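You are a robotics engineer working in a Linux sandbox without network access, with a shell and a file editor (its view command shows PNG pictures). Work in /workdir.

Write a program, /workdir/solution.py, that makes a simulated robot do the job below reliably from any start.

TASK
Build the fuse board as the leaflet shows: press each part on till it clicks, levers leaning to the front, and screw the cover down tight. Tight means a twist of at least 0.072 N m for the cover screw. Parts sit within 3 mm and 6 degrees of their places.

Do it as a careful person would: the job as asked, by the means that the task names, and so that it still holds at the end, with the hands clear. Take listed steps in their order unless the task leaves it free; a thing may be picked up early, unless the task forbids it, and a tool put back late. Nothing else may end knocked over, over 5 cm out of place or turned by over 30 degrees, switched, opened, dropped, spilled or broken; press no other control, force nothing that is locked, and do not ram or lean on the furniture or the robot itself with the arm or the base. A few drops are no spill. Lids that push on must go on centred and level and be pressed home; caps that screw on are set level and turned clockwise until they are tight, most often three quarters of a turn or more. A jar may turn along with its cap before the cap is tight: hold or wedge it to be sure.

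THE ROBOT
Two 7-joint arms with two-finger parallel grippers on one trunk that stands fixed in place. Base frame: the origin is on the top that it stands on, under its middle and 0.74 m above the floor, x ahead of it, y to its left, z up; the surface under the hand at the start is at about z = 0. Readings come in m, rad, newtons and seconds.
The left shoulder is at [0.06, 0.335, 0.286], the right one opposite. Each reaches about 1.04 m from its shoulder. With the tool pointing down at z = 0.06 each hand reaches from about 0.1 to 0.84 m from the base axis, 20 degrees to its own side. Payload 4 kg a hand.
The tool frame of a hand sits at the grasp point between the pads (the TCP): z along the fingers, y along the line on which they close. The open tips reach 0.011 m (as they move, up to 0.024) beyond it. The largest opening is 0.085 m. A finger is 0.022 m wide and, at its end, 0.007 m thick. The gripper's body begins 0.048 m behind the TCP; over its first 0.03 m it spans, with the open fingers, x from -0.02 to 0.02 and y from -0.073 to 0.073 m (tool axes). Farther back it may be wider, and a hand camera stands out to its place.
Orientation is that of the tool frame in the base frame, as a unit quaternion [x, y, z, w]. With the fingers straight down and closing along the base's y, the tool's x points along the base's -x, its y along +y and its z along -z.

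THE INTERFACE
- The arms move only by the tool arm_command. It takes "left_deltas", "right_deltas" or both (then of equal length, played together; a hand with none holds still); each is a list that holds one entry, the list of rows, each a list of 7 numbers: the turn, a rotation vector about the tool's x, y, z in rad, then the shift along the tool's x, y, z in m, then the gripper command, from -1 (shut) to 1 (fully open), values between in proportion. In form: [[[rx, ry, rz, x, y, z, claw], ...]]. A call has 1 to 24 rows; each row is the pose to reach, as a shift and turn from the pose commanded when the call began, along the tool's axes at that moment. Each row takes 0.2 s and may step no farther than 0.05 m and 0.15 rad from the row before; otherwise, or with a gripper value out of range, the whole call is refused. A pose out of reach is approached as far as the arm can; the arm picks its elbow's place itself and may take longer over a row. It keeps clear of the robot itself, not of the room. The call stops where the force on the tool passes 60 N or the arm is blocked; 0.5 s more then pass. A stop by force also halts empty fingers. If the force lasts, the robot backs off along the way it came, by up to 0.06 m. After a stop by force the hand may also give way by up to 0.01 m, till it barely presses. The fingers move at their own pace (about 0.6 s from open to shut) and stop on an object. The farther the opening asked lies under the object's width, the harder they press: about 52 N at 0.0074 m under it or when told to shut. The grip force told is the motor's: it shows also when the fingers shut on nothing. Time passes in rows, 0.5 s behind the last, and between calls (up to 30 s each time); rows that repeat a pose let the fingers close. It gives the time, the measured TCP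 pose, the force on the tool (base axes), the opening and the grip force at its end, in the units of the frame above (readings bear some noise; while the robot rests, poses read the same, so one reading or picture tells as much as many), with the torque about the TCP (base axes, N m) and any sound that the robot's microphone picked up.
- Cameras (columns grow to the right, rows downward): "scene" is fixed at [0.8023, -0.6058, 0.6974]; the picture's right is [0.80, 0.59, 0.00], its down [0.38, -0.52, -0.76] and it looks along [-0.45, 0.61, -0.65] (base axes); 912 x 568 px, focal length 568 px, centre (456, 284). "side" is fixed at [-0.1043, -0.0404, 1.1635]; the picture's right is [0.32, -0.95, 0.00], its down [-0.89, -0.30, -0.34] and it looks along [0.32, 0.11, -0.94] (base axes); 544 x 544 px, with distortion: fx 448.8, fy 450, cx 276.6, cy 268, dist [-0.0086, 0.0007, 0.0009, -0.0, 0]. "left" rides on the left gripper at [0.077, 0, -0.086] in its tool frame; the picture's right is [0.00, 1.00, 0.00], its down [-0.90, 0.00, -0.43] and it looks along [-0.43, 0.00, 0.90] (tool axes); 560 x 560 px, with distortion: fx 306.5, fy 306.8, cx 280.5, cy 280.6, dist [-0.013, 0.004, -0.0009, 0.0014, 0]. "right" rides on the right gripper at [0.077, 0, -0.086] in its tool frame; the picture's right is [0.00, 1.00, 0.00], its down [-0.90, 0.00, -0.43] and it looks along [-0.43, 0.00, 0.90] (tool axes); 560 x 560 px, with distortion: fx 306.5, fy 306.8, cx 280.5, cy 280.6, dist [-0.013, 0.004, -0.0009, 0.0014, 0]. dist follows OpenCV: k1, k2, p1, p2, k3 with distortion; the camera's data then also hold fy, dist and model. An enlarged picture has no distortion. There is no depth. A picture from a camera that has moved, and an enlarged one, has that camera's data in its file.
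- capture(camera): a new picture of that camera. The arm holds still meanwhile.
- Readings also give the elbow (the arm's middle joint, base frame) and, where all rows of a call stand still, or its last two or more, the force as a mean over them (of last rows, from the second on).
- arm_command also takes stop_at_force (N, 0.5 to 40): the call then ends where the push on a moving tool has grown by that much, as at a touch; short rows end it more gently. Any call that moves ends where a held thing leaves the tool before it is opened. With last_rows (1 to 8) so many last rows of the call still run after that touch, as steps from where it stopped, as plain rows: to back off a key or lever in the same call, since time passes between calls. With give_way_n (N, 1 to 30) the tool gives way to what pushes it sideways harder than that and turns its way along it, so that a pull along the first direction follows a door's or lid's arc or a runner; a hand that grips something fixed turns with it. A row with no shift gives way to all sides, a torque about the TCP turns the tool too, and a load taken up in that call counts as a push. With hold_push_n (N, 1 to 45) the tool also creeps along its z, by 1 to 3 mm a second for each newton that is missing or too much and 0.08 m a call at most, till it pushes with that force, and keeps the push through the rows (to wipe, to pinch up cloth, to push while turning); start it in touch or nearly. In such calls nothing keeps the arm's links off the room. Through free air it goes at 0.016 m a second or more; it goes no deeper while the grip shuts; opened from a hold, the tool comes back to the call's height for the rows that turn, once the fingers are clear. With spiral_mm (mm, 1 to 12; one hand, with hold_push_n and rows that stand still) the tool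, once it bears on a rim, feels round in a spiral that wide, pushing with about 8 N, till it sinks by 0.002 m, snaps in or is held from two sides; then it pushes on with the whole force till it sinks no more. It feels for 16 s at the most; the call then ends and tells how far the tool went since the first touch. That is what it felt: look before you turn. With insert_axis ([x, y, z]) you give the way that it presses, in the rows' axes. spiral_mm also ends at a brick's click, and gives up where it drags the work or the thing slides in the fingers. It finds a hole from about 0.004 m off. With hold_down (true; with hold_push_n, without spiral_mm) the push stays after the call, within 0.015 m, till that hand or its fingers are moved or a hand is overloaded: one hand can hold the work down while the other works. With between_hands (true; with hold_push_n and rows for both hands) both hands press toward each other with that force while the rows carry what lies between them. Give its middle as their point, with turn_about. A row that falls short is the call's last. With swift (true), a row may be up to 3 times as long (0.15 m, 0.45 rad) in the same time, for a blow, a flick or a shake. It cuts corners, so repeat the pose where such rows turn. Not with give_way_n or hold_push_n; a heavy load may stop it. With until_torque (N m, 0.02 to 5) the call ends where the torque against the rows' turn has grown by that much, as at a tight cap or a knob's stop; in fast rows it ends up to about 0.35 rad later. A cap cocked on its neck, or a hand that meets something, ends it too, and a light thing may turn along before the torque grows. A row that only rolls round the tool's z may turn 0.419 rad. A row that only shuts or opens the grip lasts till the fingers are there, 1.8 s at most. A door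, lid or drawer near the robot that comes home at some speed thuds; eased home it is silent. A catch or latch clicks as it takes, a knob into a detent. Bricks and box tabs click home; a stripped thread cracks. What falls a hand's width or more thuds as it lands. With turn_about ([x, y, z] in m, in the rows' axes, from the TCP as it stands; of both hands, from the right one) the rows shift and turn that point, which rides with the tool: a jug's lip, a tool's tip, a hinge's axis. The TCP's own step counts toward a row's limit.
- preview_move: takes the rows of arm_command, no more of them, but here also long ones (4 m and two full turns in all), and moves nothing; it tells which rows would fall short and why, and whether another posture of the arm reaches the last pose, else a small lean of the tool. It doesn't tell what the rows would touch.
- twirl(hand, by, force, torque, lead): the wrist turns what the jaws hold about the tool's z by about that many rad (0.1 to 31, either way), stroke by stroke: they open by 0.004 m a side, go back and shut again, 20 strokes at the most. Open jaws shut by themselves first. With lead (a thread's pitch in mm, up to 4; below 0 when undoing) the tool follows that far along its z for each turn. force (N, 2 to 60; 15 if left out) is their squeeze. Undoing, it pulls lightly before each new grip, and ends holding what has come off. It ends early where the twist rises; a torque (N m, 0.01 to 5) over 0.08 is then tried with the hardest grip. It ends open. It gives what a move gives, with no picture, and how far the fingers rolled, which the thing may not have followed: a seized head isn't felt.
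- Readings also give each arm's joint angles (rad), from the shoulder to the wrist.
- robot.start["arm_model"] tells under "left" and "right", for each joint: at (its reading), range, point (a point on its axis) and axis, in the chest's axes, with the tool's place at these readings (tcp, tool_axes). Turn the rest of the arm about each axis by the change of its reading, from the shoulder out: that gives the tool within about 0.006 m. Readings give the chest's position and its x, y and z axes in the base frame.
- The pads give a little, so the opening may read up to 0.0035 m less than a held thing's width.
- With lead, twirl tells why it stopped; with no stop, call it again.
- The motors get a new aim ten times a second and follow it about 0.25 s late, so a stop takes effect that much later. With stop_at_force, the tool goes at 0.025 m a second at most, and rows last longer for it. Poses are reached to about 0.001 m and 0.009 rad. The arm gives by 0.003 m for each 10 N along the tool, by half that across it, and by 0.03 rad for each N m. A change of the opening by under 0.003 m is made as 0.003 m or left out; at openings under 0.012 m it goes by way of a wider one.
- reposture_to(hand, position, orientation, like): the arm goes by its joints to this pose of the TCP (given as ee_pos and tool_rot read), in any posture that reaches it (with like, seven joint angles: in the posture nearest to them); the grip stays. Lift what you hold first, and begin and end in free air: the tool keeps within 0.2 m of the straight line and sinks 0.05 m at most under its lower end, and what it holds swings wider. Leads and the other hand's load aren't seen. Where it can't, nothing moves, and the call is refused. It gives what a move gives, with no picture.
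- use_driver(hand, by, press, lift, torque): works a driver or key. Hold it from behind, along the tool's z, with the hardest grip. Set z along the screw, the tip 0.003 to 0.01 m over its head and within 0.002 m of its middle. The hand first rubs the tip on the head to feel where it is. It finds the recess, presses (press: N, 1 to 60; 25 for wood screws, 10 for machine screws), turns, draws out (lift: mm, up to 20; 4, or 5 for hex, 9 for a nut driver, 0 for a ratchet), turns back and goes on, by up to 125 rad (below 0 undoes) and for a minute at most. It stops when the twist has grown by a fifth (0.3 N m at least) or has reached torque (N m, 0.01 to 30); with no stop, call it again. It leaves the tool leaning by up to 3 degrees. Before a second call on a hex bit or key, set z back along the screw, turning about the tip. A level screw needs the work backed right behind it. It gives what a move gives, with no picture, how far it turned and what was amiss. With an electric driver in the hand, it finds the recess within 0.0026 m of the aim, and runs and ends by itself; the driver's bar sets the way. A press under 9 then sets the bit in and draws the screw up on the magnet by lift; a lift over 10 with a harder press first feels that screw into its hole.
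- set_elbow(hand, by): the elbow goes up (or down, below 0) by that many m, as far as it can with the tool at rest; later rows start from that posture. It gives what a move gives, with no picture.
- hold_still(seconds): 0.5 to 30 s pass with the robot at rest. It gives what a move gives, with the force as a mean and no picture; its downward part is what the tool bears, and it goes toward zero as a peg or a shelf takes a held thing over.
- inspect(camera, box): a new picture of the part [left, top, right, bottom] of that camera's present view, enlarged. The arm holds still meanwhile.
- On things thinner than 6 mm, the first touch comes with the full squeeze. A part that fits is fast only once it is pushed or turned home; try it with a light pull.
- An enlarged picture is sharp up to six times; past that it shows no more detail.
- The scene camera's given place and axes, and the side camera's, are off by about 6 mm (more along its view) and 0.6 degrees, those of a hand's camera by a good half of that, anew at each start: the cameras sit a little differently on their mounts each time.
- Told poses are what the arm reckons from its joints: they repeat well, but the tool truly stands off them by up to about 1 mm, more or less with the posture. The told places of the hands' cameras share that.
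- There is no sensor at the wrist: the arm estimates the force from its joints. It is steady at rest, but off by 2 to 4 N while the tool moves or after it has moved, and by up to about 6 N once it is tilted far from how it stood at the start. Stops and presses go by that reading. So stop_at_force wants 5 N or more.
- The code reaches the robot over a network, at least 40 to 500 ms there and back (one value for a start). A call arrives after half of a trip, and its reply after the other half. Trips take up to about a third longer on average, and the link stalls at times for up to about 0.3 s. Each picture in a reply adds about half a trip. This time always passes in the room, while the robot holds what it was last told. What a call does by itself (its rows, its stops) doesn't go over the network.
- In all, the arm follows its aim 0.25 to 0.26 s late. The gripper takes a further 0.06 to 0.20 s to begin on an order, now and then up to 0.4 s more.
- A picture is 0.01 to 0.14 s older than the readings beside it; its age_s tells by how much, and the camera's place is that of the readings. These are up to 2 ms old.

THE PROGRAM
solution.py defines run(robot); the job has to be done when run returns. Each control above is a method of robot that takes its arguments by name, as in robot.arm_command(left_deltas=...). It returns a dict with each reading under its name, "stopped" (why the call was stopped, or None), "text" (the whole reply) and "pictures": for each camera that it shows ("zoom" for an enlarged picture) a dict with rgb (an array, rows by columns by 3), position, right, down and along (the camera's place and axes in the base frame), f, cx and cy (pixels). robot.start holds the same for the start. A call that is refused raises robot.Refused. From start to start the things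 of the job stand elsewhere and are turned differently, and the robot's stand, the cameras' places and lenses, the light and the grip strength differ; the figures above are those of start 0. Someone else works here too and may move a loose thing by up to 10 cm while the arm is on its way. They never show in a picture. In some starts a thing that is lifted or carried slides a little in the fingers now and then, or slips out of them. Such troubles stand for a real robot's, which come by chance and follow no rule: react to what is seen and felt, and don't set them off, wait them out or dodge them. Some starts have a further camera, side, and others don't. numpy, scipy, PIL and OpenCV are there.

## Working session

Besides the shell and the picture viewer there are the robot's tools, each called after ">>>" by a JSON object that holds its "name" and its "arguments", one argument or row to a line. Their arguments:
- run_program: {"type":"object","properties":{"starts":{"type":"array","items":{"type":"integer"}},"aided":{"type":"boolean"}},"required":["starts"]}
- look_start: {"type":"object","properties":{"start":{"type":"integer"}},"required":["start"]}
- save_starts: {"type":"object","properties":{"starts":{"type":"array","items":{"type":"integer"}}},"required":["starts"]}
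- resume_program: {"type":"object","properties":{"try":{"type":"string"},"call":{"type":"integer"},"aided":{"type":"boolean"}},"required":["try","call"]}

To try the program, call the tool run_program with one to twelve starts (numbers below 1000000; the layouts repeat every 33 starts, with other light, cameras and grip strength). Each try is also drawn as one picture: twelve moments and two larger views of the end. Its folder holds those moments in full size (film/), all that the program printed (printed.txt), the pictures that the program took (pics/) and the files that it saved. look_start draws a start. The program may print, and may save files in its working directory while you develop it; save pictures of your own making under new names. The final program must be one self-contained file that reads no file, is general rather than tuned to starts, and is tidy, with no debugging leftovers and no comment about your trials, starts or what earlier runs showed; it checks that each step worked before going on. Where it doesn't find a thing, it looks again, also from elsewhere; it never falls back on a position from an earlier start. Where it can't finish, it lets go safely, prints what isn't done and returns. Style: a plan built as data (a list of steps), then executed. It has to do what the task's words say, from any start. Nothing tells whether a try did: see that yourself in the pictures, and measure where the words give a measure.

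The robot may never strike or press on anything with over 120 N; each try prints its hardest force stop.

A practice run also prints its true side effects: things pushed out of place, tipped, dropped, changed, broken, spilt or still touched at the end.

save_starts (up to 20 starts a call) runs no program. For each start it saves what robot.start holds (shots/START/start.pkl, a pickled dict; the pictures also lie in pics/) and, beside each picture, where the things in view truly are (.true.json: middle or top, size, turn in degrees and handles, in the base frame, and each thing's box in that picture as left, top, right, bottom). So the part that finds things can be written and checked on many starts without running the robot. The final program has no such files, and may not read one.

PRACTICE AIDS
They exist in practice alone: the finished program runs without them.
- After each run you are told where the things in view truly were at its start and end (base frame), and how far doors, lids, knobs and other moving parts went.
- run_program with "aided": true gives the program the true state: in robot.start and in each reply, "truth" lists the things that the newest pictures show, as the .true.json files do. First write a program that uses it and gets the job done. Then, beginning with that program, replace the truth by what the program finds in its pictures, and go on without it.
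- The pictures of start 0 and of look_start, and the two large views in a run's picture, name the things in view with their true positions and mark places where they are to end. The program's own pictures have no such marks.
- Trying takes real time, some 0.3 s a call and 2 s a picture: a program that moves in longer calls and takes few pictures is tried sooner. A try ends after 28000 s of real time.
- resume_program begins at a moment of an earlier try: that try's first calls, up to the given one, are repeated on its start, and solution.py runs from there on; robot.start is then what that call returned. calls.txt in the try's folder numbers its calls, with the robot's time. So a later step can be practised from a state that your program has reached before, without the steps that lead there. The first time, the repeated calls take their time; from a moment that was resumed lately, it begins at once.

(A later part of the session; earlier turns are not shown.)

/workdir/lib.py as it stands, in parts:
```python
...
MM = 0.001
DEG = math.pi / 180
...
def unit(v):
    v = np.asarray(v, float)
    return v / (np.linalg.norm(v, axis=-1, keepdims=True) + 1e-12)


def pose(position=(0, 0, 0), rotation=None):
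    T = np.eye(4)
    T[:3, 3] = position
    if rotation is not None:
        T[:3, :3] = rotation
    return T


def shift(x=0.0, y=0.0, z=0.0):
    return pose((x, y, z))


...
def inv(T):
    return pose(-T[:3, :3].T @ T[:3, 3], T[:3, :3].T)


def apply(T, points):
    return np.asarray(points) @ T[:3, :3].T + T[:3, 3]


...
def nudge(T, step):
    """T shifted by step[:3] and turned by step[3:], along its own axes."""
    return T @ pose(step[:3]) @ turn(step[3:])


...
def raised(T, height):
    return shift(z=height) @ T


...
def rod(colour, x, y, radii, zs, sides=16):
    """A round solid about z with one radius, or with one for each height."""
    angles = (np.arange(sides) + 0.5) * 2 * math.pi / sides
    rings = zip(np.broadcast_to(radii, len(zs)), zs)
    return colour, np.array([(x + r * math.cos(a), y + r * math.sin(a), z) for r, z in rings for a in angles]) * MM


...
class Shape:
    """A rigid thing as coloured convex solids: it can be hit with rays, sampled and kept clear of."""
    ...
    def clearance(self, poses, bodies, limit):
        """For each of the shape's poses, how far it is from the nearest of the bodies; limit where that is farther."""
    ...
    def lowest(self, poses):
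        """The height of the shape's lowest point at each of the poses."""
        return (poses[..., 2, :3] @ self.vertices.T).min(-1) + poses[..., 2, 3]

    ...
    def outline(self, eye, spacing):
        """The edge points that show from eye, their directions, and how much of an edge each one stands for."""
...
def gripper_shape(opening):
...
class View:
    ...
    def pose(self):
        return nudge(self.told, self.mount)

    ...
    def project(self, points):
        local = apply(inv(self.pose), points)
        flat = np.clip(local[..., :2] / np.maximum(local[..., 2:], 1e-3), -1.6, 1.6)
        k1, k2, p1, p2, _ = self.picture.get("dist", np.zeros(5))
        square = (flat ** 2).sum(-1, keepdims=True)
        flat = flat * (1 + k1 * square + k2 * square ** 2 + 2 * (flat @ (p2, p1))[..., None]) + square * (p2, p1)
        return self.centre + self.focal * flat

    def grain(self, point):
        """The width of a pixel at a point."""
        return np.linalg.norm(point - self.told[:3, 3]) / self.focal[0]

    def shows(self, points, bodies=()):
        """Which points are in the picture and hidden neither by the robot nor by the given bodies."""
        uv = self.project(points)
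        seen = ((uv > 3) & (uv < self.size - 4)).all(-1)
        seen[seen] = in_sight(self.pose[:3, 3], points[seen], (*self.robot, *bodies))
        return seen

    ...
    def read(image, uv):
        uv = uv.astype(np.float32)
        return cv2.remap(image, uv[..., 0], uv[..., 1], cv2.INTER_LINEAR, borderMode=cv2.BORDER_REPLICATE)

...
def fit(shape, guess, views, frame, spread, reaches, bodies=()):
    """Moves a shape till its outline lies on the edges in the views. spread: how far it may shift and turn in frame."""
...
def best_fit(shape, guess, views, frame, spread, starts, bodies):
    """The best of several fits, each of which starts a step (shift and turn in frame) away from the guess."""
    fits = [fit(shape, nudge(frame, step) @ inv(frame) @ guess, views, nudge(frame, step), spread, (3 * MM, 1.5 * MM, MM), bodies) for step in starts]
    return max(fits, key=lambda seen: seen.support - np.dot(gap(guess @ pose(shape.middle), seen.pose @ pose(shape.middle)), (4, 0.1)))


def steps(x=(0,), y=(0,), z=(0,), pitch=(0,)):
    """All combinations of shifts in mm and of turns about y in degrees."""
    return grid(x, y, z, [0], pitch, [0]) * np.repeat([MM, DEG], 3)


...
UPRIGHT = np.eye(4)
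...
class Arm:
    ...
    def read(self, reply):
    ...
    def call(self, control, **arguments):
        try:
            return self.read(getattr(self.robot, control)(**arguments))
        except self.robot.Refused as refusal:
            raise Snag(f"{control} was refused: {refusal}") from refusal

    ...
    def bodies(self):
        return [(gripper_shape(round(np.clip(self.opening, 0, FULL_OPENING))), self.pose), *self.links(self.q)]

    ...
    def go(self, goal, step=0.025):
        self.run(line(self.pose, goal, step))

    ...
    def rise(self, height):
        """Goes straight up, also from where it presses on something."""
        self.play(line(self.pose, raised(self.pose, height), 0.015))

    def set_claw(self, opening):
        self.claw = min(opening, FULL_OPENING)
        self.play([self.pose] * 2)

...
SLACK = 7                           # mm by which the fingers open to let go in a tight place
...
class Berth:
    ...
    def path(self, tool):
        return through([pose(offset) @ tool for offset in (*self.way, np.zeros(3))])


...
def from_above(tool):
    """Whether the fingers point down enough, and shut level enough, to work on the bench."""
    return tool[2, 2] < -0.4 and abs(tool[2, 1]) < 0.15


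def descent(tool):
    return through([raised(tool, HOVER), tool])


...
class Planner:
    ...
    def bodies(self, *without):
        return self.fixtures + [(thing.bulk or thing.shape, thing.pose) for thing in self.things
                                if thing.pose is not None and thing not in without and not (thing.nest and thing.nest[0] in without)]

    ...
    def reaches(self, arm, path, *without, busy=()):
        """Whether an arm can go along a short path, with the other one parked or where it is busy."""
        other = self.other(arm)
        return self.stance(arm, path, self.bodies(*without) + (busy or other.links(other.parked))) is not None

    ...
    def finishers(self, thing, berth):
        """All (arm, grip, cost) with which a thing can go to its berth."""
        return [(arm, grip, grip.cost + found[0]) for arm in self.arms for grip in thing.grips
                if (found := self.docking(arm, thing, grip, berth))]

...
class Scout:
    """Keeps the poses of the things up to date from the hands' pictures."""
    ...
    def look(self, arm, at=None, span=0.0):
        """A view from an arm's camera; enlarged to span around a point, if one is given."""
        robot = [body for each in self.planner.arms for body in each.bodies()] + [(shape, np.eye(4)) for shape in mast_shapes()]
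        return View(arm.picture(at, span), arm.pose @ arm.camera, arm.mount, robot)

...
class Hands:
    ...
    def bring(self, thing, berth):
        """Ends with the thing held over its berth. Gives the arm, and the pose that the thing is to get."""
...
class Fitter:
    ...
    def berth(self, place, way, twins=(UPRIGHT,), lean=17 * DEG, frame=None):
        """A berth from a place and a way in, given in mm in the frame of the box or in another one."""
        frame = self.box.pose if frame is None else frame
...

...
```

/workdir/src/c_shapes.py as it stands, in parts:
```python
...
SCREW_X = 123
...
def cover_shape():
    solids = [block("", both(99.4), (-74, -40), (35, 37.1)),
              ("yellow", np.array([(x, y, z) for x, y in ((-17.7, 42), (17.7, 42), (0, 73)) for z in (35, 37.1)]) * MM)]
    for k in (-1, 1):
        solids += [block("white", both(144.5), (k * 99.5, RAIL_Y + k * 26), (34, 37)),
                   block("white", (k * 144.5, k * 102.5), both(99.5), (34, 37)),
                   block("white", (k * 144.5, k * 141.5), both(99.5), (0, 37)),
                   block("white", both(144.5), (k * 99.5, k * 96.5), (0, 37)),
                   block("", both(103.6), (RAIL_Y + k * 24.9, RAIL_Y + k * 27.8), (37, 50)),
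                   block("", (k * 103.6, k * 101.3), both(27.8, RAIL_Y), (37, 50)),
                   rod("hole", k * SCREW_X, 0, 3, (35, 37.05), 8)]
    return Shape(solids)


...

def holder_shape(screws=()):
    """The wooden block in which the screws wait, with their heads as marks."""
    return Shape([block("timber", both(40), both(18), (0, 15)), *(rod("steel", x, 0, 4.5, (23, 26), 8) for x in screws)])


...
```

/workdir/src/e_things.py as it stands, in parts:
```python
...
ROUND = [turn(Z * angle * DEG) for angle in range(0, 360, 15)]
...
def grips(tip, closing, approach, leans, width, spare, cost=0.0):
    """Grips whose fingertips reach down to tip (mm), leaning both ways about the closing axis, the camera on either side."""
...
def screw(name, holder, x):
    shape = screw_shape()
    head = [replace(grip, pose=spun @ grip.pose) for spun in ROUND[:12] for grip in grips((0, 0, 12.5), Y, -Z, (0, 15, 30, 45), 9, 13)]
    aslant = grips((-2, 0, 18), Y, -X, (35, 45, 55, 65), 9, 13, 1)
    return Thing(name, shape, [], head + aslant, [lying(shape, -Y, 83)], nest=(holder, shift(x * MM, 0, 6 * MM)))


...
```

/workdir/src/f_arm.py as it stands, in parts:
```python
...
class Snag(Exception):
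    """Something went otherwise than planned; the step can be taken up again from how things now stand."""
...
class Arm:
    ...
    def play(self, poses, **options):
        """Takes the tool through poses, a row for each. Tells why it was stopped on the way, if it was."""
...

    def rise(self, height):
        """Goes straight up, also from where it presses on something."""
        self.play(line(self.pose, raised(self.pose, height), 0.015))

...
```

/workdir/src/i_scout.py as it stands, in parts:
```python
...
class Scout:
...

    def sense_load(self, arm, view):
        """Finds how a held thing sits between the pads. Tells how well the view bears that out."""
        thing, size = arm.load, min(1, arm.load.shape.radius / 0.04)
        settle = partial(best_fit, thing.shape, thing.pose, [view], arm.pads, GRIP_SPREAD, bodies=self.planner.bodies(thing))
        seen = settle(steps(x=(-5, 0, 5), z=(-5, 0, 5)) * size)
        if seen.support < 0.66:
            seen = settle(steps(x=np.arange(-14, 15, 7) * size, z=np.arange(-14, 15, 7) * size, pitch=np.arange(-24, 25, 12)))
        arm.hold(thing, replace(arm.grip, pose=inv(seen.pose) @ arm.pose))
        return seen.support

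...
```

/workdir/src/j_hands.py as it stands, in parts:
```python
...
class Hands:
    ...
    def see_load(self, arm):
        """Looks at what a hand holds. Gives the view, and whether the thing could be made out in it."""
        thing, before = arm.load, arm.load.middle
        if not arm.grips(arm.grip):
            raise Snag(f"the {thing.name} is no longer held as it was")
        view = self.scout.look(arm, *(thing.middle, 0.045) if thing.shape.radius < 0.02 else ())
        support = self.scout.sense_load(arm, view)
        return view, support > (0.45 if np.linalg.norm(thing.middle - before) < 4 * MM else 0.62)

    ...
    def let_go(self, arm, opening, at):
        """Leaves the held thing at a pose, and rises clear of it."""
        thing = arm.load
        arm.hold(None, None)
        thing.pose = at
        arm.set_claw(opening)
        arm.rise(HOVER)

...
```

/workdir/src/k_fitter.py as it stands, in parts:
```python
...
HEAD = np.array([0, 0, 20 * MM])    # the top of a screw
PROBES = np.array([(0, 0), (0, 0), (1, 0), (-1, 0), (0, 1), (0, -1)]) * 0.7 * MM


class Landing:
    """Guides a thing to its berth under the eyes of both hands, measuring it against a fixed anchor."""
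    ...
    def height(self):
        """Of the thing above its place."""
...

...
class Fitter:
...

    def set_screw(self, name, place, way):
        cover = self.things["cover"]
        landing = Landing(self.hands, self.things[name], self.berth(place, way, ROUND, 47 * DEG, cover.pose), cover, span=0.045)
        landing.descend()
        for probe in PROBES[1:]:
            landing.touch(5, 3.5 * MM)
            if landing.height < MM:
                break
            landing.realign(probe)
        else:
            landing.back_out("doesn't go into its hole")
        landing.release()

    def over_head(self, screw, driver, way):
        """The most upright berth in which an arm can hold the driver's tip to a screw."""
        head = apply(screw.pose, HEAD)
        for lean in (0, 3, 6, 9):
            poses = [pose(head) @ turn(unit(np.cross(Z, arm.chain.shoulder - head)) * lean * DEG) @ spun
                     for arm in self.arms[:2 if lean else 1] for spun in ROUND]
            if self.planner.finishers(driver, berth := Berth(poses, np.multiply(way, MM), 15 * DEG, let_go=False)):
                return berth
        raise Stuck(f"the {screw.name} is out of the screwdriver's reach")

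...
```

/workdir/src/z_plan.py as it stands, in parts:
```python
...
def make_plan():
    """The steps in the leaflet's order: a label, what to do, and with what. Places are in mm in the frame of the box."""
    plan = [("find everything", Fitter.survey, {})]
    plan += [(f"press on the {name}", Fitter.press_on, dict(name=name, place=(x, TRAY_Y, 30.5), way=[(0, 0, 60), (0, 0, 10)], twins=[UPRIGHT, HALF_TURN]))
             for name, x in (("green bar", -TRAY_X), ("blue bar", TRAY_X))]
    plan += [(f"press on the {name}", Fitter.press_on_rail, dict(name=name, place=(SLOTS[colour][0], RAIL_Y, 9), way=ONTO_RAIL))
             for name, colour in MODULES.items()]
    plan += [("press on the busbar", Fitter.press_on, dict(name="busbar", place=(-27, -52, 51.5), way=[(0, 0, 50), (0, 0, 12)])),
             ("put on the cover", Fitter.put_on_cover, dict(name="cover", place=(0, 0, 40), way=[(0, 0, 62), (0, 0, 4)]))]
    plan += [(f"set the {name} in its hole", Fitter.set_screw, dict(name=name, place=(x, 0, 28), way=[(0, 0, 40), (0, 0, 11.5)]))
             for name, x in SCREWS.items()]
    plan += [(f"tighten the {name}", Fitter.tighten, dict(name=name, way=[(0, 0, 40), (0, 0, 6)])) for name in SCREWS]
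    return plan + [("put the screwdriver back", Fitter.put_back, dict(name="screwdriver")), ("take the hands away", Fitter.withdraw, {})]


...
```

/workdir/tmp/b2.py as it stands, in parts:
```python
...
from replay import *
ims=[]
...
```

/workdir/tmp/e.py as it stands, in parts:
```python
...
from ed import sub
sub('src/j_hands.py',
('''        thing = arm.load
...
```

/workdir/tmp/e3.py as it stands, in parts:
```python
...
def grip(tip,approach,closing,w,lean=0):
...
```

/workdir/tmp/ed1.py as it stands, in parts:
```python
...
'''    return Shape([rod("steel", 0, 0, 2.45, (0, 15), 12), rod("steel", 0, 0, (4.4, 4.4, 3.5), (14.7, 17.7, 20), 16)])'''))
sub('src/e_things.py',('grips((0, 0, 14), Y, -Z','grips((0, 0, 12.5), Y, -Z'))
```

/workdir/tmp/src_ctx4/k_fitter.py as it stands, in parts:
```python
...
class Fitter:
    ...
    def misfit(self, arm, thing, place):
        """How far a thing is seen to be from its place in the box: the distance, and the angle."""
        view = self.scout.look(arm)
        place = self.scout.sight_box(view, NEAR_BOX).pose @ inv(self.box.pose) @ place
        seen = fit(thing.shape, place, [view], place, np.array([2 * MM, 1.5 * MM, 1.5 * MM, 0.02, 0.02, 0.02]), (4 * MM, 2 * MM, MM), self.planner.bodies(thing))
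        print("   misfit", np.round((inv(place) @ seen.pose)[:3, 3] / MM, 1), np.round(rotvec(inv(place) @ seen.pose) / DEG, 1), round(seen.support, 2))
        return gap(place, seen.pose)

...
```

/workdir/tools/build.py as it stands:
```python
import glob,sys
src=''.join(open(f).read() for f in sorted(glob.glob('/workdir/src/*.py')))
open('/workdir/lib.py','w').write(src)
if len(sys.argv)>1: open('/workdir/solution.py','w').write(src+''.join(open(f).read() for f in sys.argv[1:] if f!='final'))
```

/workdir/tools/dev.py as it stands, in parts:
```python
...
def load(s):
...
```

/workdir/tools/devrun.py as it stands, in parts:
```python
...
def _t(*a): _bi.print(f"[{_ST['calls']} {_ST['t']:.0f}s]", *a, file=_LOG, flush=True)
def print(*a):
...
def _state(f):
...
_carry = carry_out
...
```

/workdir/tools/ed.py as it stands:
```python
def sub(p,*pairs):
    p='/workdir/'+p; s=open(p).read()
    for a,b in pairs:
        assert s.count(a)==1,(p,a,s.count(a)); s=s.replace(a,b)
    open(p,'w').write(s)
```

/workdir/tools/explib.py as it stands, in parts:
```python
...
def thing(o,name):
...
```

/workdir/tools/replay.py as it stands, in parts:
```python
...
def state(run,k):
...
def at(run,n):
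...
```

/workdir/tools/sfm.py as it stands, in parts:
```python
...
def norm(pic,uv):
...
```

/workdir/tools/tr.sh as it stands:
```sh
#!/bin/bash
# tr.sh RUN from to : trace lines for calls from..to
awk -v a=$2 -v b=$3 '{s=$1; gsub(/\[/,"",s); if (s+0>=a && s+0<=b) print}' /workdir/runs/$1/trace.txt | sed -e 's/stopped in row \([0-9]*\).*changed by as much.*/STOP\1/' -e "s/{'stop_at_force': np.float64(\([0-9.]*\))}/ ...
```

View /workdir/tmp/o.png

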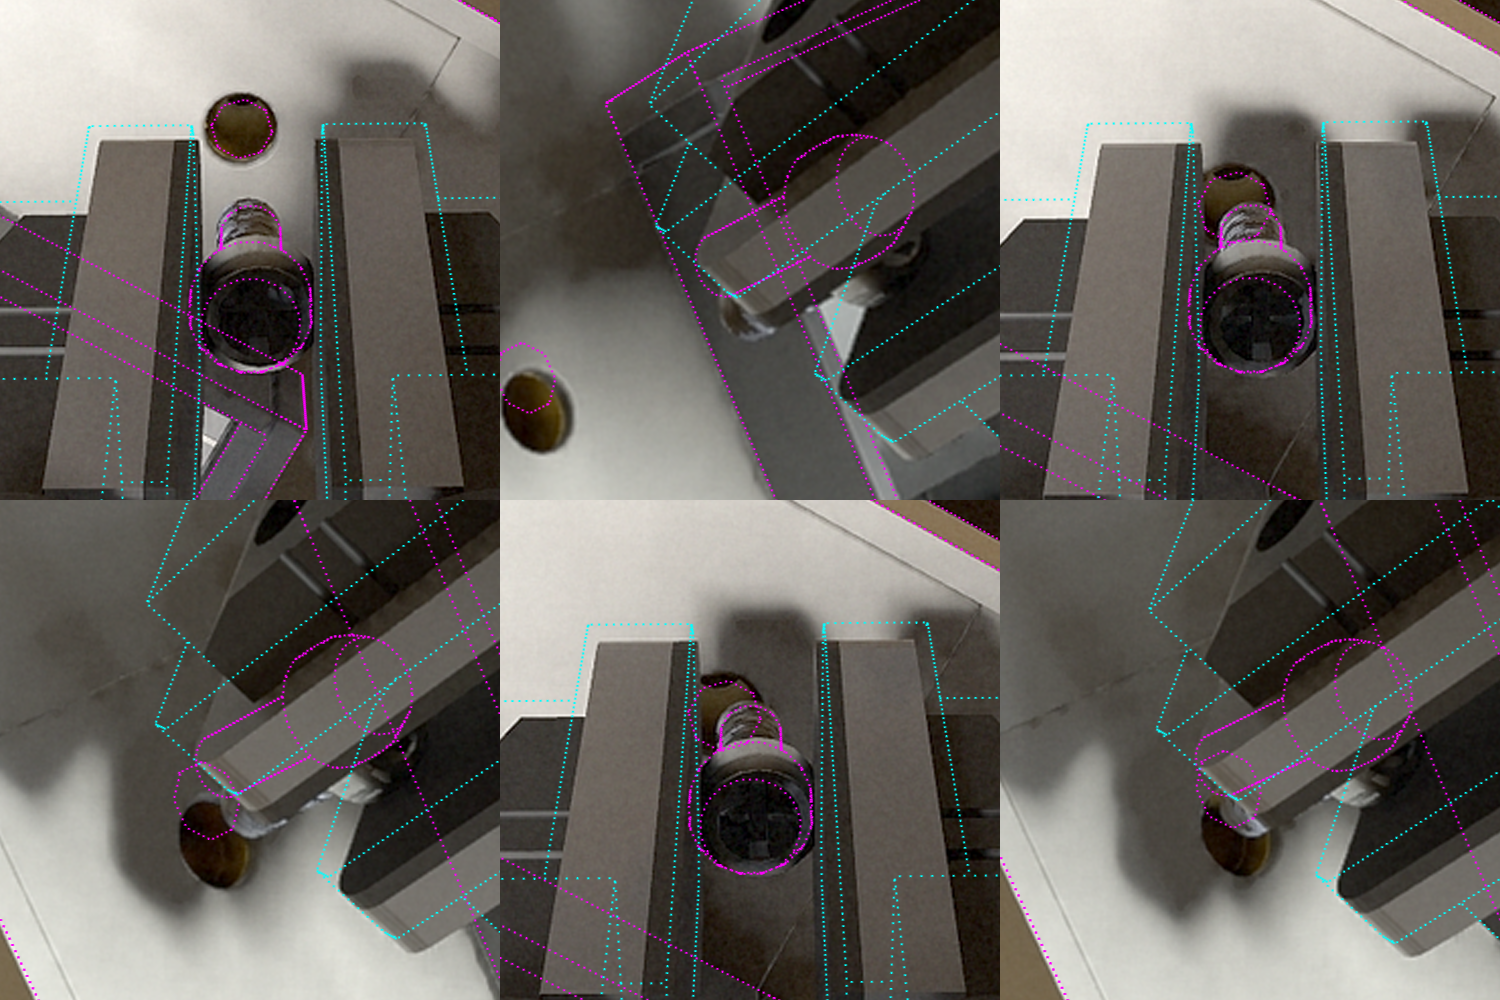

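```bash
cd /workdir; cat > tmp/b6.py <<'E'
import sys; sys.path.insert(0,'/workdir/tools')
from replay import *
import lib
run='033_start0'
f,arm,v,T=at(run,29);G=inv(arm.grip.pose)
def support(v,S,P,mode):
    g=v.grain(apply(P,S.middle))
    pts,al,w=S.outline(apply(inv(P),v.pose[:3,3]),3*g); pts,al=apply(P,pts),al@P[:3,:3].T
    seen=v.shows(pts);pts,al,w=pts[seen],al[seen],w[seen]
    uv=v.project(pts); t=unit(v.project(pts+1e-4*al)-uv); nrm=t[:,::-1]*(-1,1)
    ticks=np.arange(-3,3.1,.5); ac=uv[:,None]+ticks[:,None]*nrm[:,None]
    prof=sum(v.read(v.shade,ac+k*t[:,None]) for k in(-1.5,0,1.5))/3
    sl=np.linalg.norm(prof[:,2:]-prof[:,:-2],axis=2)
    here=sl[:,1:-1];pk=(here>sl[:,:-2])&(here>=sl[:,2:])
    st=pk*here**2/(here**2+mode**2)*np.exp(-.5*(ticks[2:-2]/max(.8,.2e-3/g))**2)
    return np.average(st.max(1),weights=w)
for n in (29,30,33,37,41,45,49,53):
    f,arm,v,T=at(run,n); t=arm.load; P=arm.pose@G; tip=P[:3,3]
    fr=pose(apply(P,(0,0,.016)),v.pose[:3,:3]); print(n,'grain %.3f'%(v.grain(tip)*1000))
    for mode in (0.04,0.2):
        R=np.array([[max(support(v,t.shape,nudge(fr,[dx*MM,dy*MM,0,p*DEG,0,0])@inv(fr)@P,mode) for dx in (0.3,0.6)) for dy in np.arange(-2,2.1,.4)] for p in (-12,-8,-4,0,4,8,12)])
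        i,j=np.unravel_index(R.argmax(),R.shape); print('  ',mode,'pitch',(i-3)*4,'dy %.1f'%(j*.4-2),'max %.2f med %.2f'%(R.max(),np.median(R)),(R[i]*100).astype(int),(R[:,j]*100).astype(int))
E
python tmp/b6.py
```

```text
29 grain 0.172
   0.04 pitch -4 dy 1.2 max 0.67 med 0.55 [55 52 55 55 62 60 60 63 66 55 50] [59 61 66 60 56 55 54]
   0.2 pitch -4 dy 1.2 max 0.44 med 0.31 [26 25 26 26 32 37 35 39 44 35 28] [38 41 44 38 30 28 28]
30 grain 0.172
   0.04 pitch -12 dy 1.6 max 0.69 med 0.61 [62 63 65 68 61 65 64 66 65 69 66] [69 62 62 61 61 60 58]
   0.2 pitch -12 dy 1.6 max 0.44 med 0.30 [28 32 35 34 28 34 36 37 40 44 38] [44 37 33 30 28 27 26]
33 grain 0.171
   0.04 pitch -4 dy 0.0 max 0.66 med 0.59 [58 61 64 59 60 65 58 62 61 55 55] [62 63 65 65 63 58 55]
   0.2 pitch -12 dy 1.6 max 0.39 med 0.29 [33 33 33 34 32 33 35 36 36 38 36] [38 32 28 27 28 26 24]
37 grain 0.172
   0.04 pitch -12 dy -2.0 max 0.68 med 0.59 [67 63 64 63 62 64 65 64 64 64 64] [67 60 58 58 54 54 52]
   0.2 pitch -4 dy 0.8 max 0.38 med 0.29 [25 26 28 25 29 30 34 37 32 28 27] [37 37 37 37 32 27 22]
41 grain 0.176
   0.04 pitch -4 dy -0.4 max 0.69 med 0.60 [57 57 61 61 68 62 62 62 62 58 55] [65 64 68 62 60 58 56]
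   0.2 pitch -12 dy 1.6 max 0.40 med 0.29 [31 31 35 37 33 33 34 35 38 39 34] [39 33 29 27 27 26 27]
45 grain 0.175
   0.04 pitch -12 dy 1.2 max 0.69 med 0.59 [63 67 63 65 62 61 65 64 68 65 63] [68 63 60 56 54 53 51]
   0.2 pitch -4 dy 0.8 max 0.39 med 0.28 [25 27 25 27 28 28 33 38 34 28 27] [36 38 38 37 29 24 23]
49 grain 0.170
   0.04 pitch -12 dy 1.2 max 0.68 med 0.57 [57 62 64 64 63 63 63 63 67 66 61] [67 62 60 57 52 49 50]
   0.2 pitch -12 dy 1.2 max 0.40 med 0.28 [29 34 35 36 32 32 34 34 39 38 32] [39 37 32 30 24 21 21]
53 grain 0.166
   0.04 pitch -12 dy 0.4 max 0.67 med 0.60 [63 62 65 66 62 60 67 63 64 64 62] [67 64 61 63 58 56 53]
   0.2 pitch -12 dy 1.6 max 0.37 med 0.27 [31 30 33 34 30 30 33 32 36 37 35] [37 33 28 26 26 24 25]
```

```bash
cd /workdir; python - <<'E'
import sys; sys.path.insert(0,'/workdir/tools')
from ed import sub
sub('src/e_things.py',('grips((0, 0, 12.5), Y, -Z','grips((0, 0, 14), Y, -Z'))
E
cat > tmp/x8.py <<'E'

def experiment(f, robot):
    cover=f.things['cover']; s=f.things['left screw']
    Scout.sense_load=lambda *a:0.9
    arm,target=f.hands.bring(s,f.berth((-123,0,28),[(0,0,40),(0,0,11.5)],ROUND,47*DEG,cover.pose))
    v=f.scout.look(arm,s.middle,0.045)
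    hole=Shape([rod('hole',-123,0,3.3,(36.9,37),16)])
    seen=fit(hole,cover.pose,[v],cover.pose,np.array([2*MM,2*MM,0,0,0,0]),(3*MM,1.5*MM,.7*MM))
    d=(seen.pose-cover.pose)[:3,3]; _t('hole',d*1000,seen.support)
    tool=pose(d)@target@arm.grip.pose; ex=unit(tool[:3,0]*(1,1,0)); ey=tool[:3,1]
    for claw,off in ((0,(0,0)),(0,(2,0)),(0,(-2,1)),(0,(0,3)),(7.5,(0,0)),(7.5,(1.5,0)),(7.5,(-2,-1)),(7.5,(0,2.5))):
        if claw!=arm.claw: arm.set_claw(claw)
        arm.go(pose((off[0]*ex+off[1]*ey+Z*12)*MM)@tool)
        _t('## try',claw,off)
        r=arm.call('arm_command',**{arm.side+'_deltas':[[[0]*6+[2*arm.claw/85-1]]*2]},hold_push_n=8,spiral_mm=5,insert_axis=(-arm.pose[2,:3]).tolist())
        _t('## at',(arm.pose-tool)[:3,3]@np.array([ex,ey,Z]).T*1000)
        f.scout.look(arm,s.middle,0.02)
        arm.rise(0.014-(arm.pose-tool)[2,3])
        f.scout.look(arm,s.middle,0.02)
E
echo "dict(exp=1,resume=('033_start0',14))" > tmp/cfg.txt; python tools/build.py tools/devrun.py tmp/x8.py
```

```text
(no output)
```

>>> {"name": "resume_program", "arguments": {
  "try": "033_start0",
  "call": 86,
  "aided": true
}}

```text
start 0: the program ran to its end; ended at 240 s after 29 calls; force stops 0; side effects: cu screw1 is still touched; picture: runs/034_start0/film.png
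truly, at the start (base frame, m): fuse board cover middle [0.384, 0.505, 0.025], turned 88.0 degrees; blank module middle [0.442, -0.008, 0.036], turned -65.0 degrees; green breaker middle [0.142, -0.018, 0.041], turned -115.0 degrees; yellow breaker middle [0.206, -0.271, 0.041], turned -95.0 degrees; grey breaker middle [0.24, -0.212, 0.041], turned -66.0 degrees; blue breaker middle [0.255, -0.07, 0.041], turned -110.0 degrees; purple breaker middle [0.279, -0.138, 0.041], turned -84.0 degrees; earth leakage trip middle [0.479, -0.109, 0.018], turned -103.0 degrees; surge module middle [0.431, -0.243, 0.037], turned -104.0 degrees; main isolator middle [0.451, -0.336, 0.018], turned -152.0 degrees; busbar middle [0.157, 0.599, 0.01], turned -113.0 degrees; green terminal bar middle [0.267, -0.368, 0.008], turned -2.0 degrees; blue terminal bar middle [0.016, -0.146, 0.008], turned -44.0 degrees; cover screw middle [0.225, 0.442, 0.016], turned -90.0 degrees; cover screw middle [0.225, 0.398, 0.016], turned -90.0 degrees; green screwdriver middle [0.478, 0.198, 0.015], turned -91.0 degrees
truly, at the end (base frame, m): fuse board cover middle [0.316, 0.185, 0.065], turned -90.0 degrees; blank module middle [0.442, -0.008, 0.036], turned -65.0 degrees; green breaker middle [0.142, -0.018, 0.041], turned -115.0 degrees; yellow breaker middle [0.206, -0.271, 0.041], turned -95.0 degrees; grey breaker middle [0.24, -0.212, 0.041], turned -66.0 degrees; blue breaker middle [0.255, -0.07, 0.041], turned -110.0 degrees; purple breaker middle [0.279, -0.138, 0.041], turned -84.0 degrees; earth leakage trip middle [0.479, -0.109, 0.018], turned -103.0 degrees; surge module middle [0.431, -0.243, 0.037], turned -104.0 degrees; main isolator middle [0.451, -0.336, 0.018],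 turned -152.0 degrees; busbar middle [0.157, 0.599, 0.01], turned -113.0 degrees; green terminal bar middle [0.267, -0.368, 0.008], turned -2.0 degrees; blue terminal bar middle [0.016, -0.146, 0.008], turned -44.0 degrees; cover screw middle [0.225, 0.442, 0.016], turned -90.0 degrees; cover screw middle [0.315, 0.308, 0.074], turned -62.0 degrees; green screwdriver middle [0.478, 0.198, 0.015], turned -91.0 degrees
CRASH
```

```bash
cd /workdir; grep "hole\|##\|spiral" runs/034_start0/trace.txt | sed -e 's/  */ /g' -e 's/\[ /[/g' -e "s/{'hold.*}//" | cut -c1-330 | head -70
```

```text
[99 204s] hole [-1. -0.3 -0. ] 0.9248554810159775
[100 206s] ## try 0 (0, 0)
[101 214s] r mv 2  [316.7 304.8 103.9] F [-0.2 -0.6 0.6] op 8.8 g 52.2 the right tool went since the first touch: [-0.0001, -0.0006, -0.0001] stopped in row 2 (right hand): it sank and bears again, or is held from two sides; the commanded pose is now the measured one
[101 214s] ## at [-0.4 0.2 -4. ]
[105 217s] ## try 0 (2, 0)
[106 223s] r mv 2  [316.8 305.2 103.9] F [0.8 -1.3 -0.4] op 8.8 g 51.4 the right tool went since the first touch: [0.0, -0.0005, 0.0] stopped in row 2 (right hand): it sank and bears again, or is held from two sides; the commanded pose is now the measured one
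[106 223s] ## at [-0.1 0.5 -4. ]
[110 227s] ## try 0 (-2, 1)
[111 237s] r mv 2  [316.8 304.8 103.8] F [0.9 -1.1 0.8] op 8.8 g 51.5 the right tool went since the first touch: [-0.0003, -0.0002, -0.0001] stopped in row 2 (right hand): it sank and bears again, or is held from two sides; the commanded pose is now the measured one
[111 237s] ## at [-0.4 0.3 -4.1]
[115 240s] ## CRASH Traceback (most recent call last):
[115 240s] ## cpu 7 wall 104 mem 261
```

```bash
cd /workdir; W=210 tools/tr.sh 034_start0 99 116 | sed -e "s/{'hold.*}//"; tail -4 runs/034_start0/trace.txt; python tmp/b2.py 034_start0 3 5 6 7 8 9
```

```text
[99 204s] look right 4
[99 204s] hole [-1. -0.3 -0. ] 0.9248554810159775
[100 206s] r mv 2 [316.6 305.9 119.9] F [1.4 -0.7 0.2] op 8.8 g 52.1
[100 206s] ## try 0 (0, 0)
[101 214s] r mv 2  [316.7 304.8 103.9] F [-0.2 -0.6 0.6] op 8.8 g 52.2 the right tool went sinc
[101 214s] ## at [-0.4 0.2 -4. ]
[102 214s] look right 5
[103 215s] r mv 2 [316.7 305. 121.9] F [0.1 -0.5 -1.1] op 8.8 g 51.7
[104 215s] look right 6
[105 217s] r mv 1 [315.9 306.5 119.3] F [3.2 -1.6 -2.5] op 8.8 g 51.3
[105 217s] ## try 0 (2, 0)
[106 223s] r mv 2  [316.8 305.2 103.9] F [0.8 -1.3 -0.4] op 8.8 g 51.4 the right tool went sin
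[106 223s] ## at [-0.1 0.5 -4. ]
[107 223s] look right 7
[108 226s] r mv 2 [316.6 305.5 121.2] F [-0.2 -0.4 -1.1] op 8.8 g 51.7
[109 226s] look right 8
[110 227s] r mv 1 [318.7 303.5 119.9] F [-0.2 -0.5 -0.5] op 8.8 g 51.7
[110 227s] ## try 0 (-2, 1)
[111 237s] r mv 2  [316.8 304.8 103.8] F [0.9 -1.1 0.8] op 8.8 g 51.5 the right tool went sinc
[111 237s] ## at [-0.4 0.3 -4.1]
[112 237s] look right 9
[113 238s] r mv 2 [316.9 304.8 104. ] F [4.6 9.4 -18.2] op 8.8 g 51.8
[114 238s] look right 10
[115 240s] r mv 1 [317.7 305.2 104. ] F [0.4 0.3 0.5] op 8.8 g 51.9 stops so far: 1 stopped in row 1 (right hand): the arm was blocked; the commanded pose is now the measured one
[115 240s] ## CRASH Traceback (most recent call last):
[115 240s] ## cpu 7 wall 104 mem 261
    raise Snag(f"the {self.side} arm was stopped: {stopped}")
<run_path>.Snag: the right arm was stopped: stopped in row 1 (right hand): the arm was blocked; the commanded pose is now the measured one

[115 240s] ## cpu 7 wall 104 mem 261
```

View /workdir/tmp/o.png

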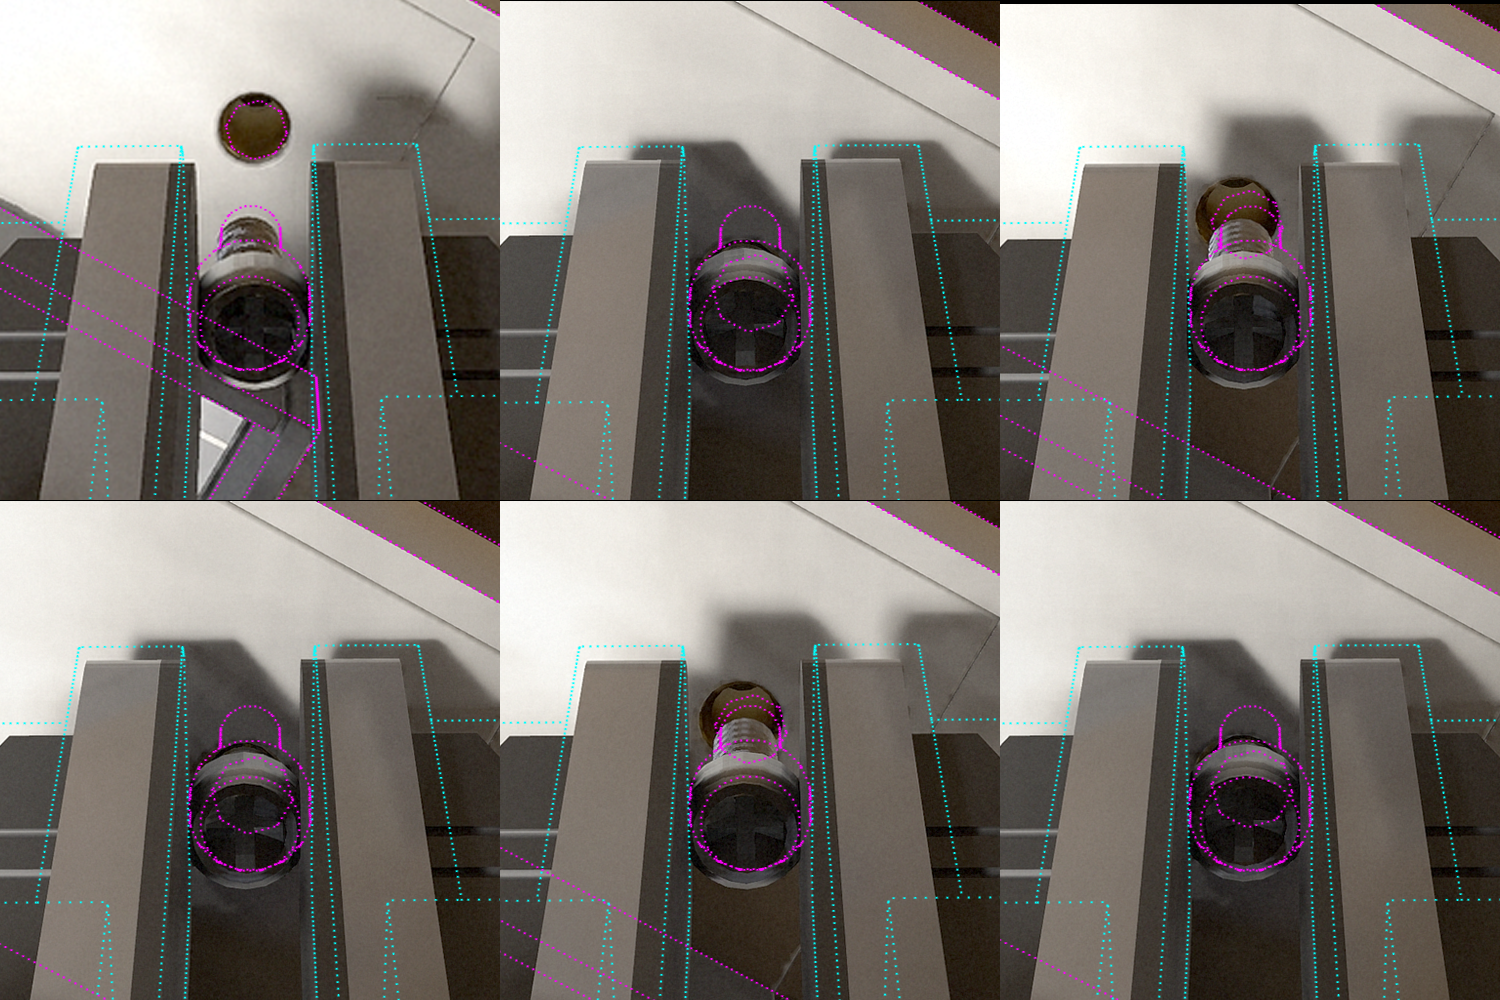

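```bash
cd /workdir; cat > tmp/ed1.py <<'E'
import sys; sys.path.insert(0,'/workdir/tools')
from ed import sub
sub('src/f_arm.py',('''    def rise(self, height):''','''    def seek(self, force, width):
        """Presses straight down, and feels round in a spiral where it doesn't sink."""
        self.play([self.pose] * 2, hold_push_n=force, spiral_mm=width, insert_axis=(-self.pose[2, :3]).tolist())

    def rise(self, height):'''))
sub('src/c_shapes.py',('''rod("hole", k * SCREW_X, 0, 3, (35, 37.05), 8)]''','''rod("hole", k * SCREW_X, 0, 3.4, (35, 37.05), 12)]'''),
('''def holder_shape(''','''def disc_shape(radius):
    return Shape([rod("", 0, 0, radius, (-0.1, 0), 16)])


def holder_shape('''))
sub('src/j_hands.py',('''        view = self.scout.look(arm, *(thing.middle, 0.045) if thing.shape.radius < 0.02 else ())
        support = self.scout.sense_load(arm, view)
''','''        view = self.scout.look(arm)
        support = self.scout.sense_load(arm, view) if thing.shape.radius > 0.02 else 1
'''))
sub('src/i_scout.py',('''        thing, size = arm.load, min(1, arm.load.shape.radius / 0.04)
''','''        thing = arm.load
'''),('z=(-5, 0, 5)) * size)','z=(-5, 0, 5)))'),('x=np.arange(-14, 15, 7) * size, z=np.arange(-14, 15, 7) * size,','x=np.arange(-14, 15, 7), z=np.arange(-14, 15, 7),'),
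('''    def sense_load(self''','''    def centre(self, arm, shape, at):
        """Finds a small round thing at a known height. Gives its shift from a pose, and how well the view bears that out."""
        view = self.look(arm, apply(at, shape.middle), 0.03)
        seen = best_fit(shape, at, [view], pose(at[:3, 3]), np.array([1.5, 1.5, 0, 0, 0, 0]) * MM, steps(x=(-2, 0, 2), y=(-2, 0, 2)), ())
        return seen.pose @ inv(at), seen.support

    def sense_load(self'''))
s=open('src/k_fitter.py').read()
a=s.index('    def set_screw');b=s.index('    def over_head')
s=s[:a]+'''    def set_screw(self, name, hole, way):
        screw, hole = self.things[name], self.things["cover"].pose @ pose(np.multiply(hole, MM))
        berth = self.berth((0, 0, 4 - SCREW_DEPTH), way, ROUND, 47 * DEG, hole)
        arm, target = self.hands.bring(screw, berth)
        error, support = self.scout.centre(arm, disc_shape(3.4), hole)
        print('hole', error[:3, 3] * 1000, support)
        tool = (error if support > 0.6 else UPRIGHT) @ target @ arm.grip.pose
        arm.go(pose(berth.way[-1]) @ tool)
        arm.seek(8, 6)
        print('in', (arm.pose - tool)[:3, 3] * 1000)
        if arm.pose[2, 3] > tool[2, 3] + 2.5 * MM or not arm.grips(arm.grip):
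            arm.rise(berth.way[0][2])
            raise Snag(f"the {name} doesn't go into its hole")
        self.hands.let_go(arm, arm.grip.width + SLACK, hole @ shift(z=-SCREW_DEPTH * MM))
        screw.loose = False
        error, support = self.scout.centre(arm, screw.shape, screw.pose)
        print('head', error[:3, 3] * 1000, support)

'''+s[b:]
s=s.replace('''PROBES = np.array([(0, 0), (0, 0), (1, 0), (-1, 0), (0, 1), (0, -1)]) * 0.7 * MM
''','''SCREW_DEPTH = 13                    # mm by which a screw sinks into its hole before it is turned
''')
open('src/k_fitter.py','w').write(s)
sub('src/z_plan.py',('dict(name=name, place=(x, 0, 28), way=[(0, 0, 40), (0, 0, 11.5)])','dict(name=name, hole=(x, 0, 37), way=[(0, 0, 40), (0, 0, 12)])'))
E
python tmp/ed1.py; cat > tmp/x8.py <<'E'

def experiment(f, robot):
    P=make_plan()
    for i in (14,15): _carry(f,*P[i][1:])
    _pk.dump(_state(f), open('state16.pkl','wb')); _t('## state16')
    screw, driver = f.things['left screw'], f.things["screwdriver"]
    L = Landing(f.hands, driver, f.over_head(screw, driver, [(0, 0, 40), (0, 0, 6)]), f.things["cover"], span=0.05)
    arm=L.arm
    _pk.dump(_state(f), open('state17.pkl','wb')); _t('## state17')
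    for h in (0.04,0.012):
        arm.go(raised(L.target@arm.grip.pose,h))
        for a in (arm,L.helper):
            f.scout.look(a); f.scout.look(a,(driver.pose+L.target)[:3,3]/2,0.04)
E
python tools/build.py tools/devrun.py tmp/x8.py
```

```text
(no output)
```

>>> {"name": "resume_program", "arguments": {
  "try": "033_start0",
  "call": 86,
  "aided": true
}}

```text
start 0: the program ran to its end; ended at 280 s after 40 calls; force stops 0; side effects: none; picture: runs/035_start0/film.png
truly, at the start (base frame, m): fuse board cover middle [0.384, 0.505, 0.025], turned 88.0 degrees; blank module middle [0.442, -0.008, 0.036], turned -65.0 degrees; green breaker middle [0.142, -0.018, 0.041], turned -115.0 degrees; yellow breaker middle [0.206, -0.271, 0.041], turned -95.0 degrees; grey breaker middle [0.24, -0.212, 0.041], turned -66.0 degrees; blue breaker middle [0.255, -0.07, 0.041], turned -110.0 degrees; purple breaker middle [0.279, -0.138, 0.041], turned -84.0 degrees; earth leakage trip middle [0.479, -0.109, 0.018], turned -103.0 degrees; surge module middle [0.431, -0.243, 0.037], turned -104.0 degrees; main isolator middle [0.451, -0.336, 0.018], turned -152.0 degrees; busbar middle [0.157, 0.599, 0.01], turned -113.0 degrees; green terminal bar middle [0.267, -0.368, 0.008], turned -2.0 degrees; blue terminal bar middle [0.016, -0.146, 0.008], turned -44.0 degrees; cover screw middle [0.225, 0.442, 0.016], turned -90.0 degrees; cover screw middle [0.225, 0.398, 0.016], turned -90.0 degrees; green screwdriver middle [0.478, 0.198, 0.015], turned -91.0 degrees
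truly, at the end (base frame, m): fuse board cover middle [0.316, 0.185, 0.065], turned -90.0 degrees; blank module middle [0.442, -0.008, 0.036], turned -65.0 degrees; green breaker middle [0.142, -0.018, 0.041], turned -115.0 degrees; yellow breaker middle [0.206, -0.271, 0.041], turned -95.0 degrees; grey breaker middle [0.24, -0.212, 0.041], turned -66.0 degrees; blue breaker middle [0.255, -0.07, 0.041], turned -110.0 degrees; purple breaker middle [0.279, -0.138, 0.041], turned -84.0 degrees; earth leakage trip middle [0.479, -0.109, 0.018], turned -103.0 degrees; surge module middle [0.431, -0.243, 0.037], turned -104.0 degrees; main isolator middle [0.451, -0.336, 0.018], turned -152.0 degrees; busbar middle [0.157, 0.599, 0.01], turned -113.0 degrees; green terminal bar middle [0.267, -0.368, 0.008], turned -2.0 degrees; blue terminal bar middle [0.016, -0.146, 0.008], turned -44.0 degrees; cover screw middle [0.315, 0.062, 0.074], turned 166.0 degrees; cover screw middle [0.315, 0.308, 0.074], turned -60.0 degrees; green screwdriver middle [0.478, 0.198, 0.015], turned -91.0 degrees
CRASH
```

```bash
cd /workdir; grep "look\|##\|spiral\|in hand\|approach\|find\|helper" runs/035_start0/trace.txt | sed -e 's/  */ /g' -e 's/\[ /[/g' -e "s/{'hold.*}//" | cut -c1-200 | head -70
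```

```text
[89 192s] approach 0.7s ('right', 9, 0.09, 15)
[90 192s] look right 0
[91 192s] look right 1
[96 202s] look right 2
[98 204s] look right 3
[99 204s] look right 4
[99 204s] ## hole [-0.3 0.7 0. ] 0.9265465942458485
[101 214s] r mv 2  [316.8 305.4 104.5] F [0. -0.7 -0.7] op 8.4 g 51.9 the right tool went since the first touch: [-0.0001, -0.0004, -0.0001] stopped in row 2 (right hand): it sank and bears again, or 
[101 214s] ## in [-0.2 -0.6 -3.4]
[104 217s] look right 5
[104 217s] ## head [-0.4 -0.4 0. ] 0.8305431741756192
[108 235s] approach 0.5s ('left', 9, 0.09, 15)
[109 235s] look left 6
[110 235s] look left 7
[115 244s] look left 8
[118 251s] look left 9
[119 251s] look left 10
[119 251s] ## hole [1. -1.9 0. ] 0.9046865766791437
[121 271s] l mv 2  [315.3 57.6 104. ] F [0.4 -2. 10.6] op 8.8 g 51.9 the left tool went since the first touch: [-0.0006, 0.0002, -0.0003]
[121 271s] ## in [-2.2 0.5 -3.6]
[124 275s] look left 11
[124 275s] ## head [-0.1 0.8 0. ] 0.690927955291252
[124 275s] ## state16
[124 275s] approach 0.2s None
[126 279s] look left 12
[126 279s] find 0.1s screwdriver:0.66@[477.9 198.7 11.5]
[126 279s] ## CRASH Traceback (most recent call last):
 def _init(self, *a, **k): _ST['L'] = self; _oldinit(self, *a, **k); _t(' helper', self.helper and (self.helper.side, (self.helper.pose[:3, 2] @ self.target[:3, :3]).round(1)))
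[126 279s] ## cpu 16 wall 141 mem 261
```

```bash
cd /workdir; cat > tmp/b7.py <<'E'
import sys; sys.path.insert(0,'/workdir/tools')
from replay import *
f=state('035_start0',16);P=f.planner;d=f.things['screwdriver'];s=f.things['left screw']
print(d.pose, inv(f.box.pose)@d.pose)
b=f.over_head(s,d,[(0,0,40),(0,0,6)]);fin=P.finishers(d,b);print([(a.side,g.width,round(c,2)) for a,g,c in fin])
for g in d.grips:
    tool=d.pose@g.pose
    if from_above(tool):
        wide,shut,path=gripper_shape(g.ready),gripper_shape(g.width),descent(tool)
        print(g.width,'lean %.0f'%np.degrees(np.arccos(-tool[2,2])),'low %.1f self %.1f room %.1f'%(shut.lowest(tool)*1000,wide.clearance(path,[(d.shape,d.pose)],.01).min()*1000,wide.clearance(path,P.bodies(d),.05).min()*1000),[P.reaches(a,path,d) for a in f.arms])
E
python tmp/b7.py
```

```text
[[-0.    1.    0.02  0.48]
 [-0.07 -0.02  1.    0.1 ]
 [ 1.    0.    0.07  0.  ]
 [ 0.    0.    0.    1.  ]] [[ 0.07  0.02 -1.    0.09]
 [-0.    1.    0.02  0.16]
 [ 1.    0.    0.07  0.  ]
 [ 0.    0.    0.    1.  ]]
[('left', 33, np.float64(0.02)), ('left', 33, np.float64(0.02)), ('left', 33, np.float64(0.02)), ('left', 33, np.float64(0.02)), ('left', 33, np.float64(0.02)), ('left', 33, np.float64(0.02)), ('left', 33, np.float64(0.02)), ('left', 33, np.float64(0.02))]
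26 lean 41 low 4.7 self 10.0 room -1.5 [True, False]
26 lean 41 low 4.7 self 10.0 room -1.5 [True, False]
26 lean 26 low 4.9 self 10.0 room -1.4 [True, False]
26 lean 26 low 4.9 self 10.0 room -1.4 [True, False]
26 lean 11 low 5.0 self 10.0 room -1.4 [True, False]
26 lean 11 low 5.0 self 10.0 room -1.4 [True, False]
26 lean 4 low 3.9 self 10.0 room -1.4 [True, True]
26 lean 4 low 3.9 self 10.0 room -1.4 [True, True]
26 lean 19 low 4.2 self 10.0 room -1.4 [True, True]
26 lean 19 low 4.2 self 10.0 room -1.4 [True, True]
26 lean 34 low 4.6 self 10.0 room -1.4 [True, True]
26 lean 34 low 4.6 self 10.0 room -1.4 [True, True]
26 lean 49 low 4.8 self 10.0 room -1.3 [True, True]
26 lean 49 low 4.8 self 10.0 room -1.3 [True, True]
26 lean 41 low 5.3 self 8.2 room -2.7 [True, False]
26 lean 41 low 5.3 self 8.2 room -2.7 [True, False]
26 lean 26 low 5.4 self 9.5 room -1.2 [True, False]
26 lean 26 low 5.4 self 9.5 room -1.2 [True, False]
26 lean 11 low 5.6 self 10.0 room -1.5 [True, False]
26 lean 11 low 5.6 self 10.0 room -1.5 [True, False]
26 lean 4 low 4.4 self 10.0 room -1.0 [True, True]
26 lean 4 low 4.4 self 10.0 room -1.0 [True, True]
26 lean 19 low 4.8 self 9.7 room -1.2 [True, True]
26 lean 19 low 4.8 self 9.7 room -1.2 [True, True]
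26 lean 34 low 5.2 self 8.9 room -1.4 [True, True]
26 lean 34 low 5.2 self 8.9 room -1.4 [True, True]
26 lean 49 low 5.4 self 8.9 room -1.5 [True, True]
26 lean 49 low 5.4 self 8.9 room -1.5 [True, True]
```

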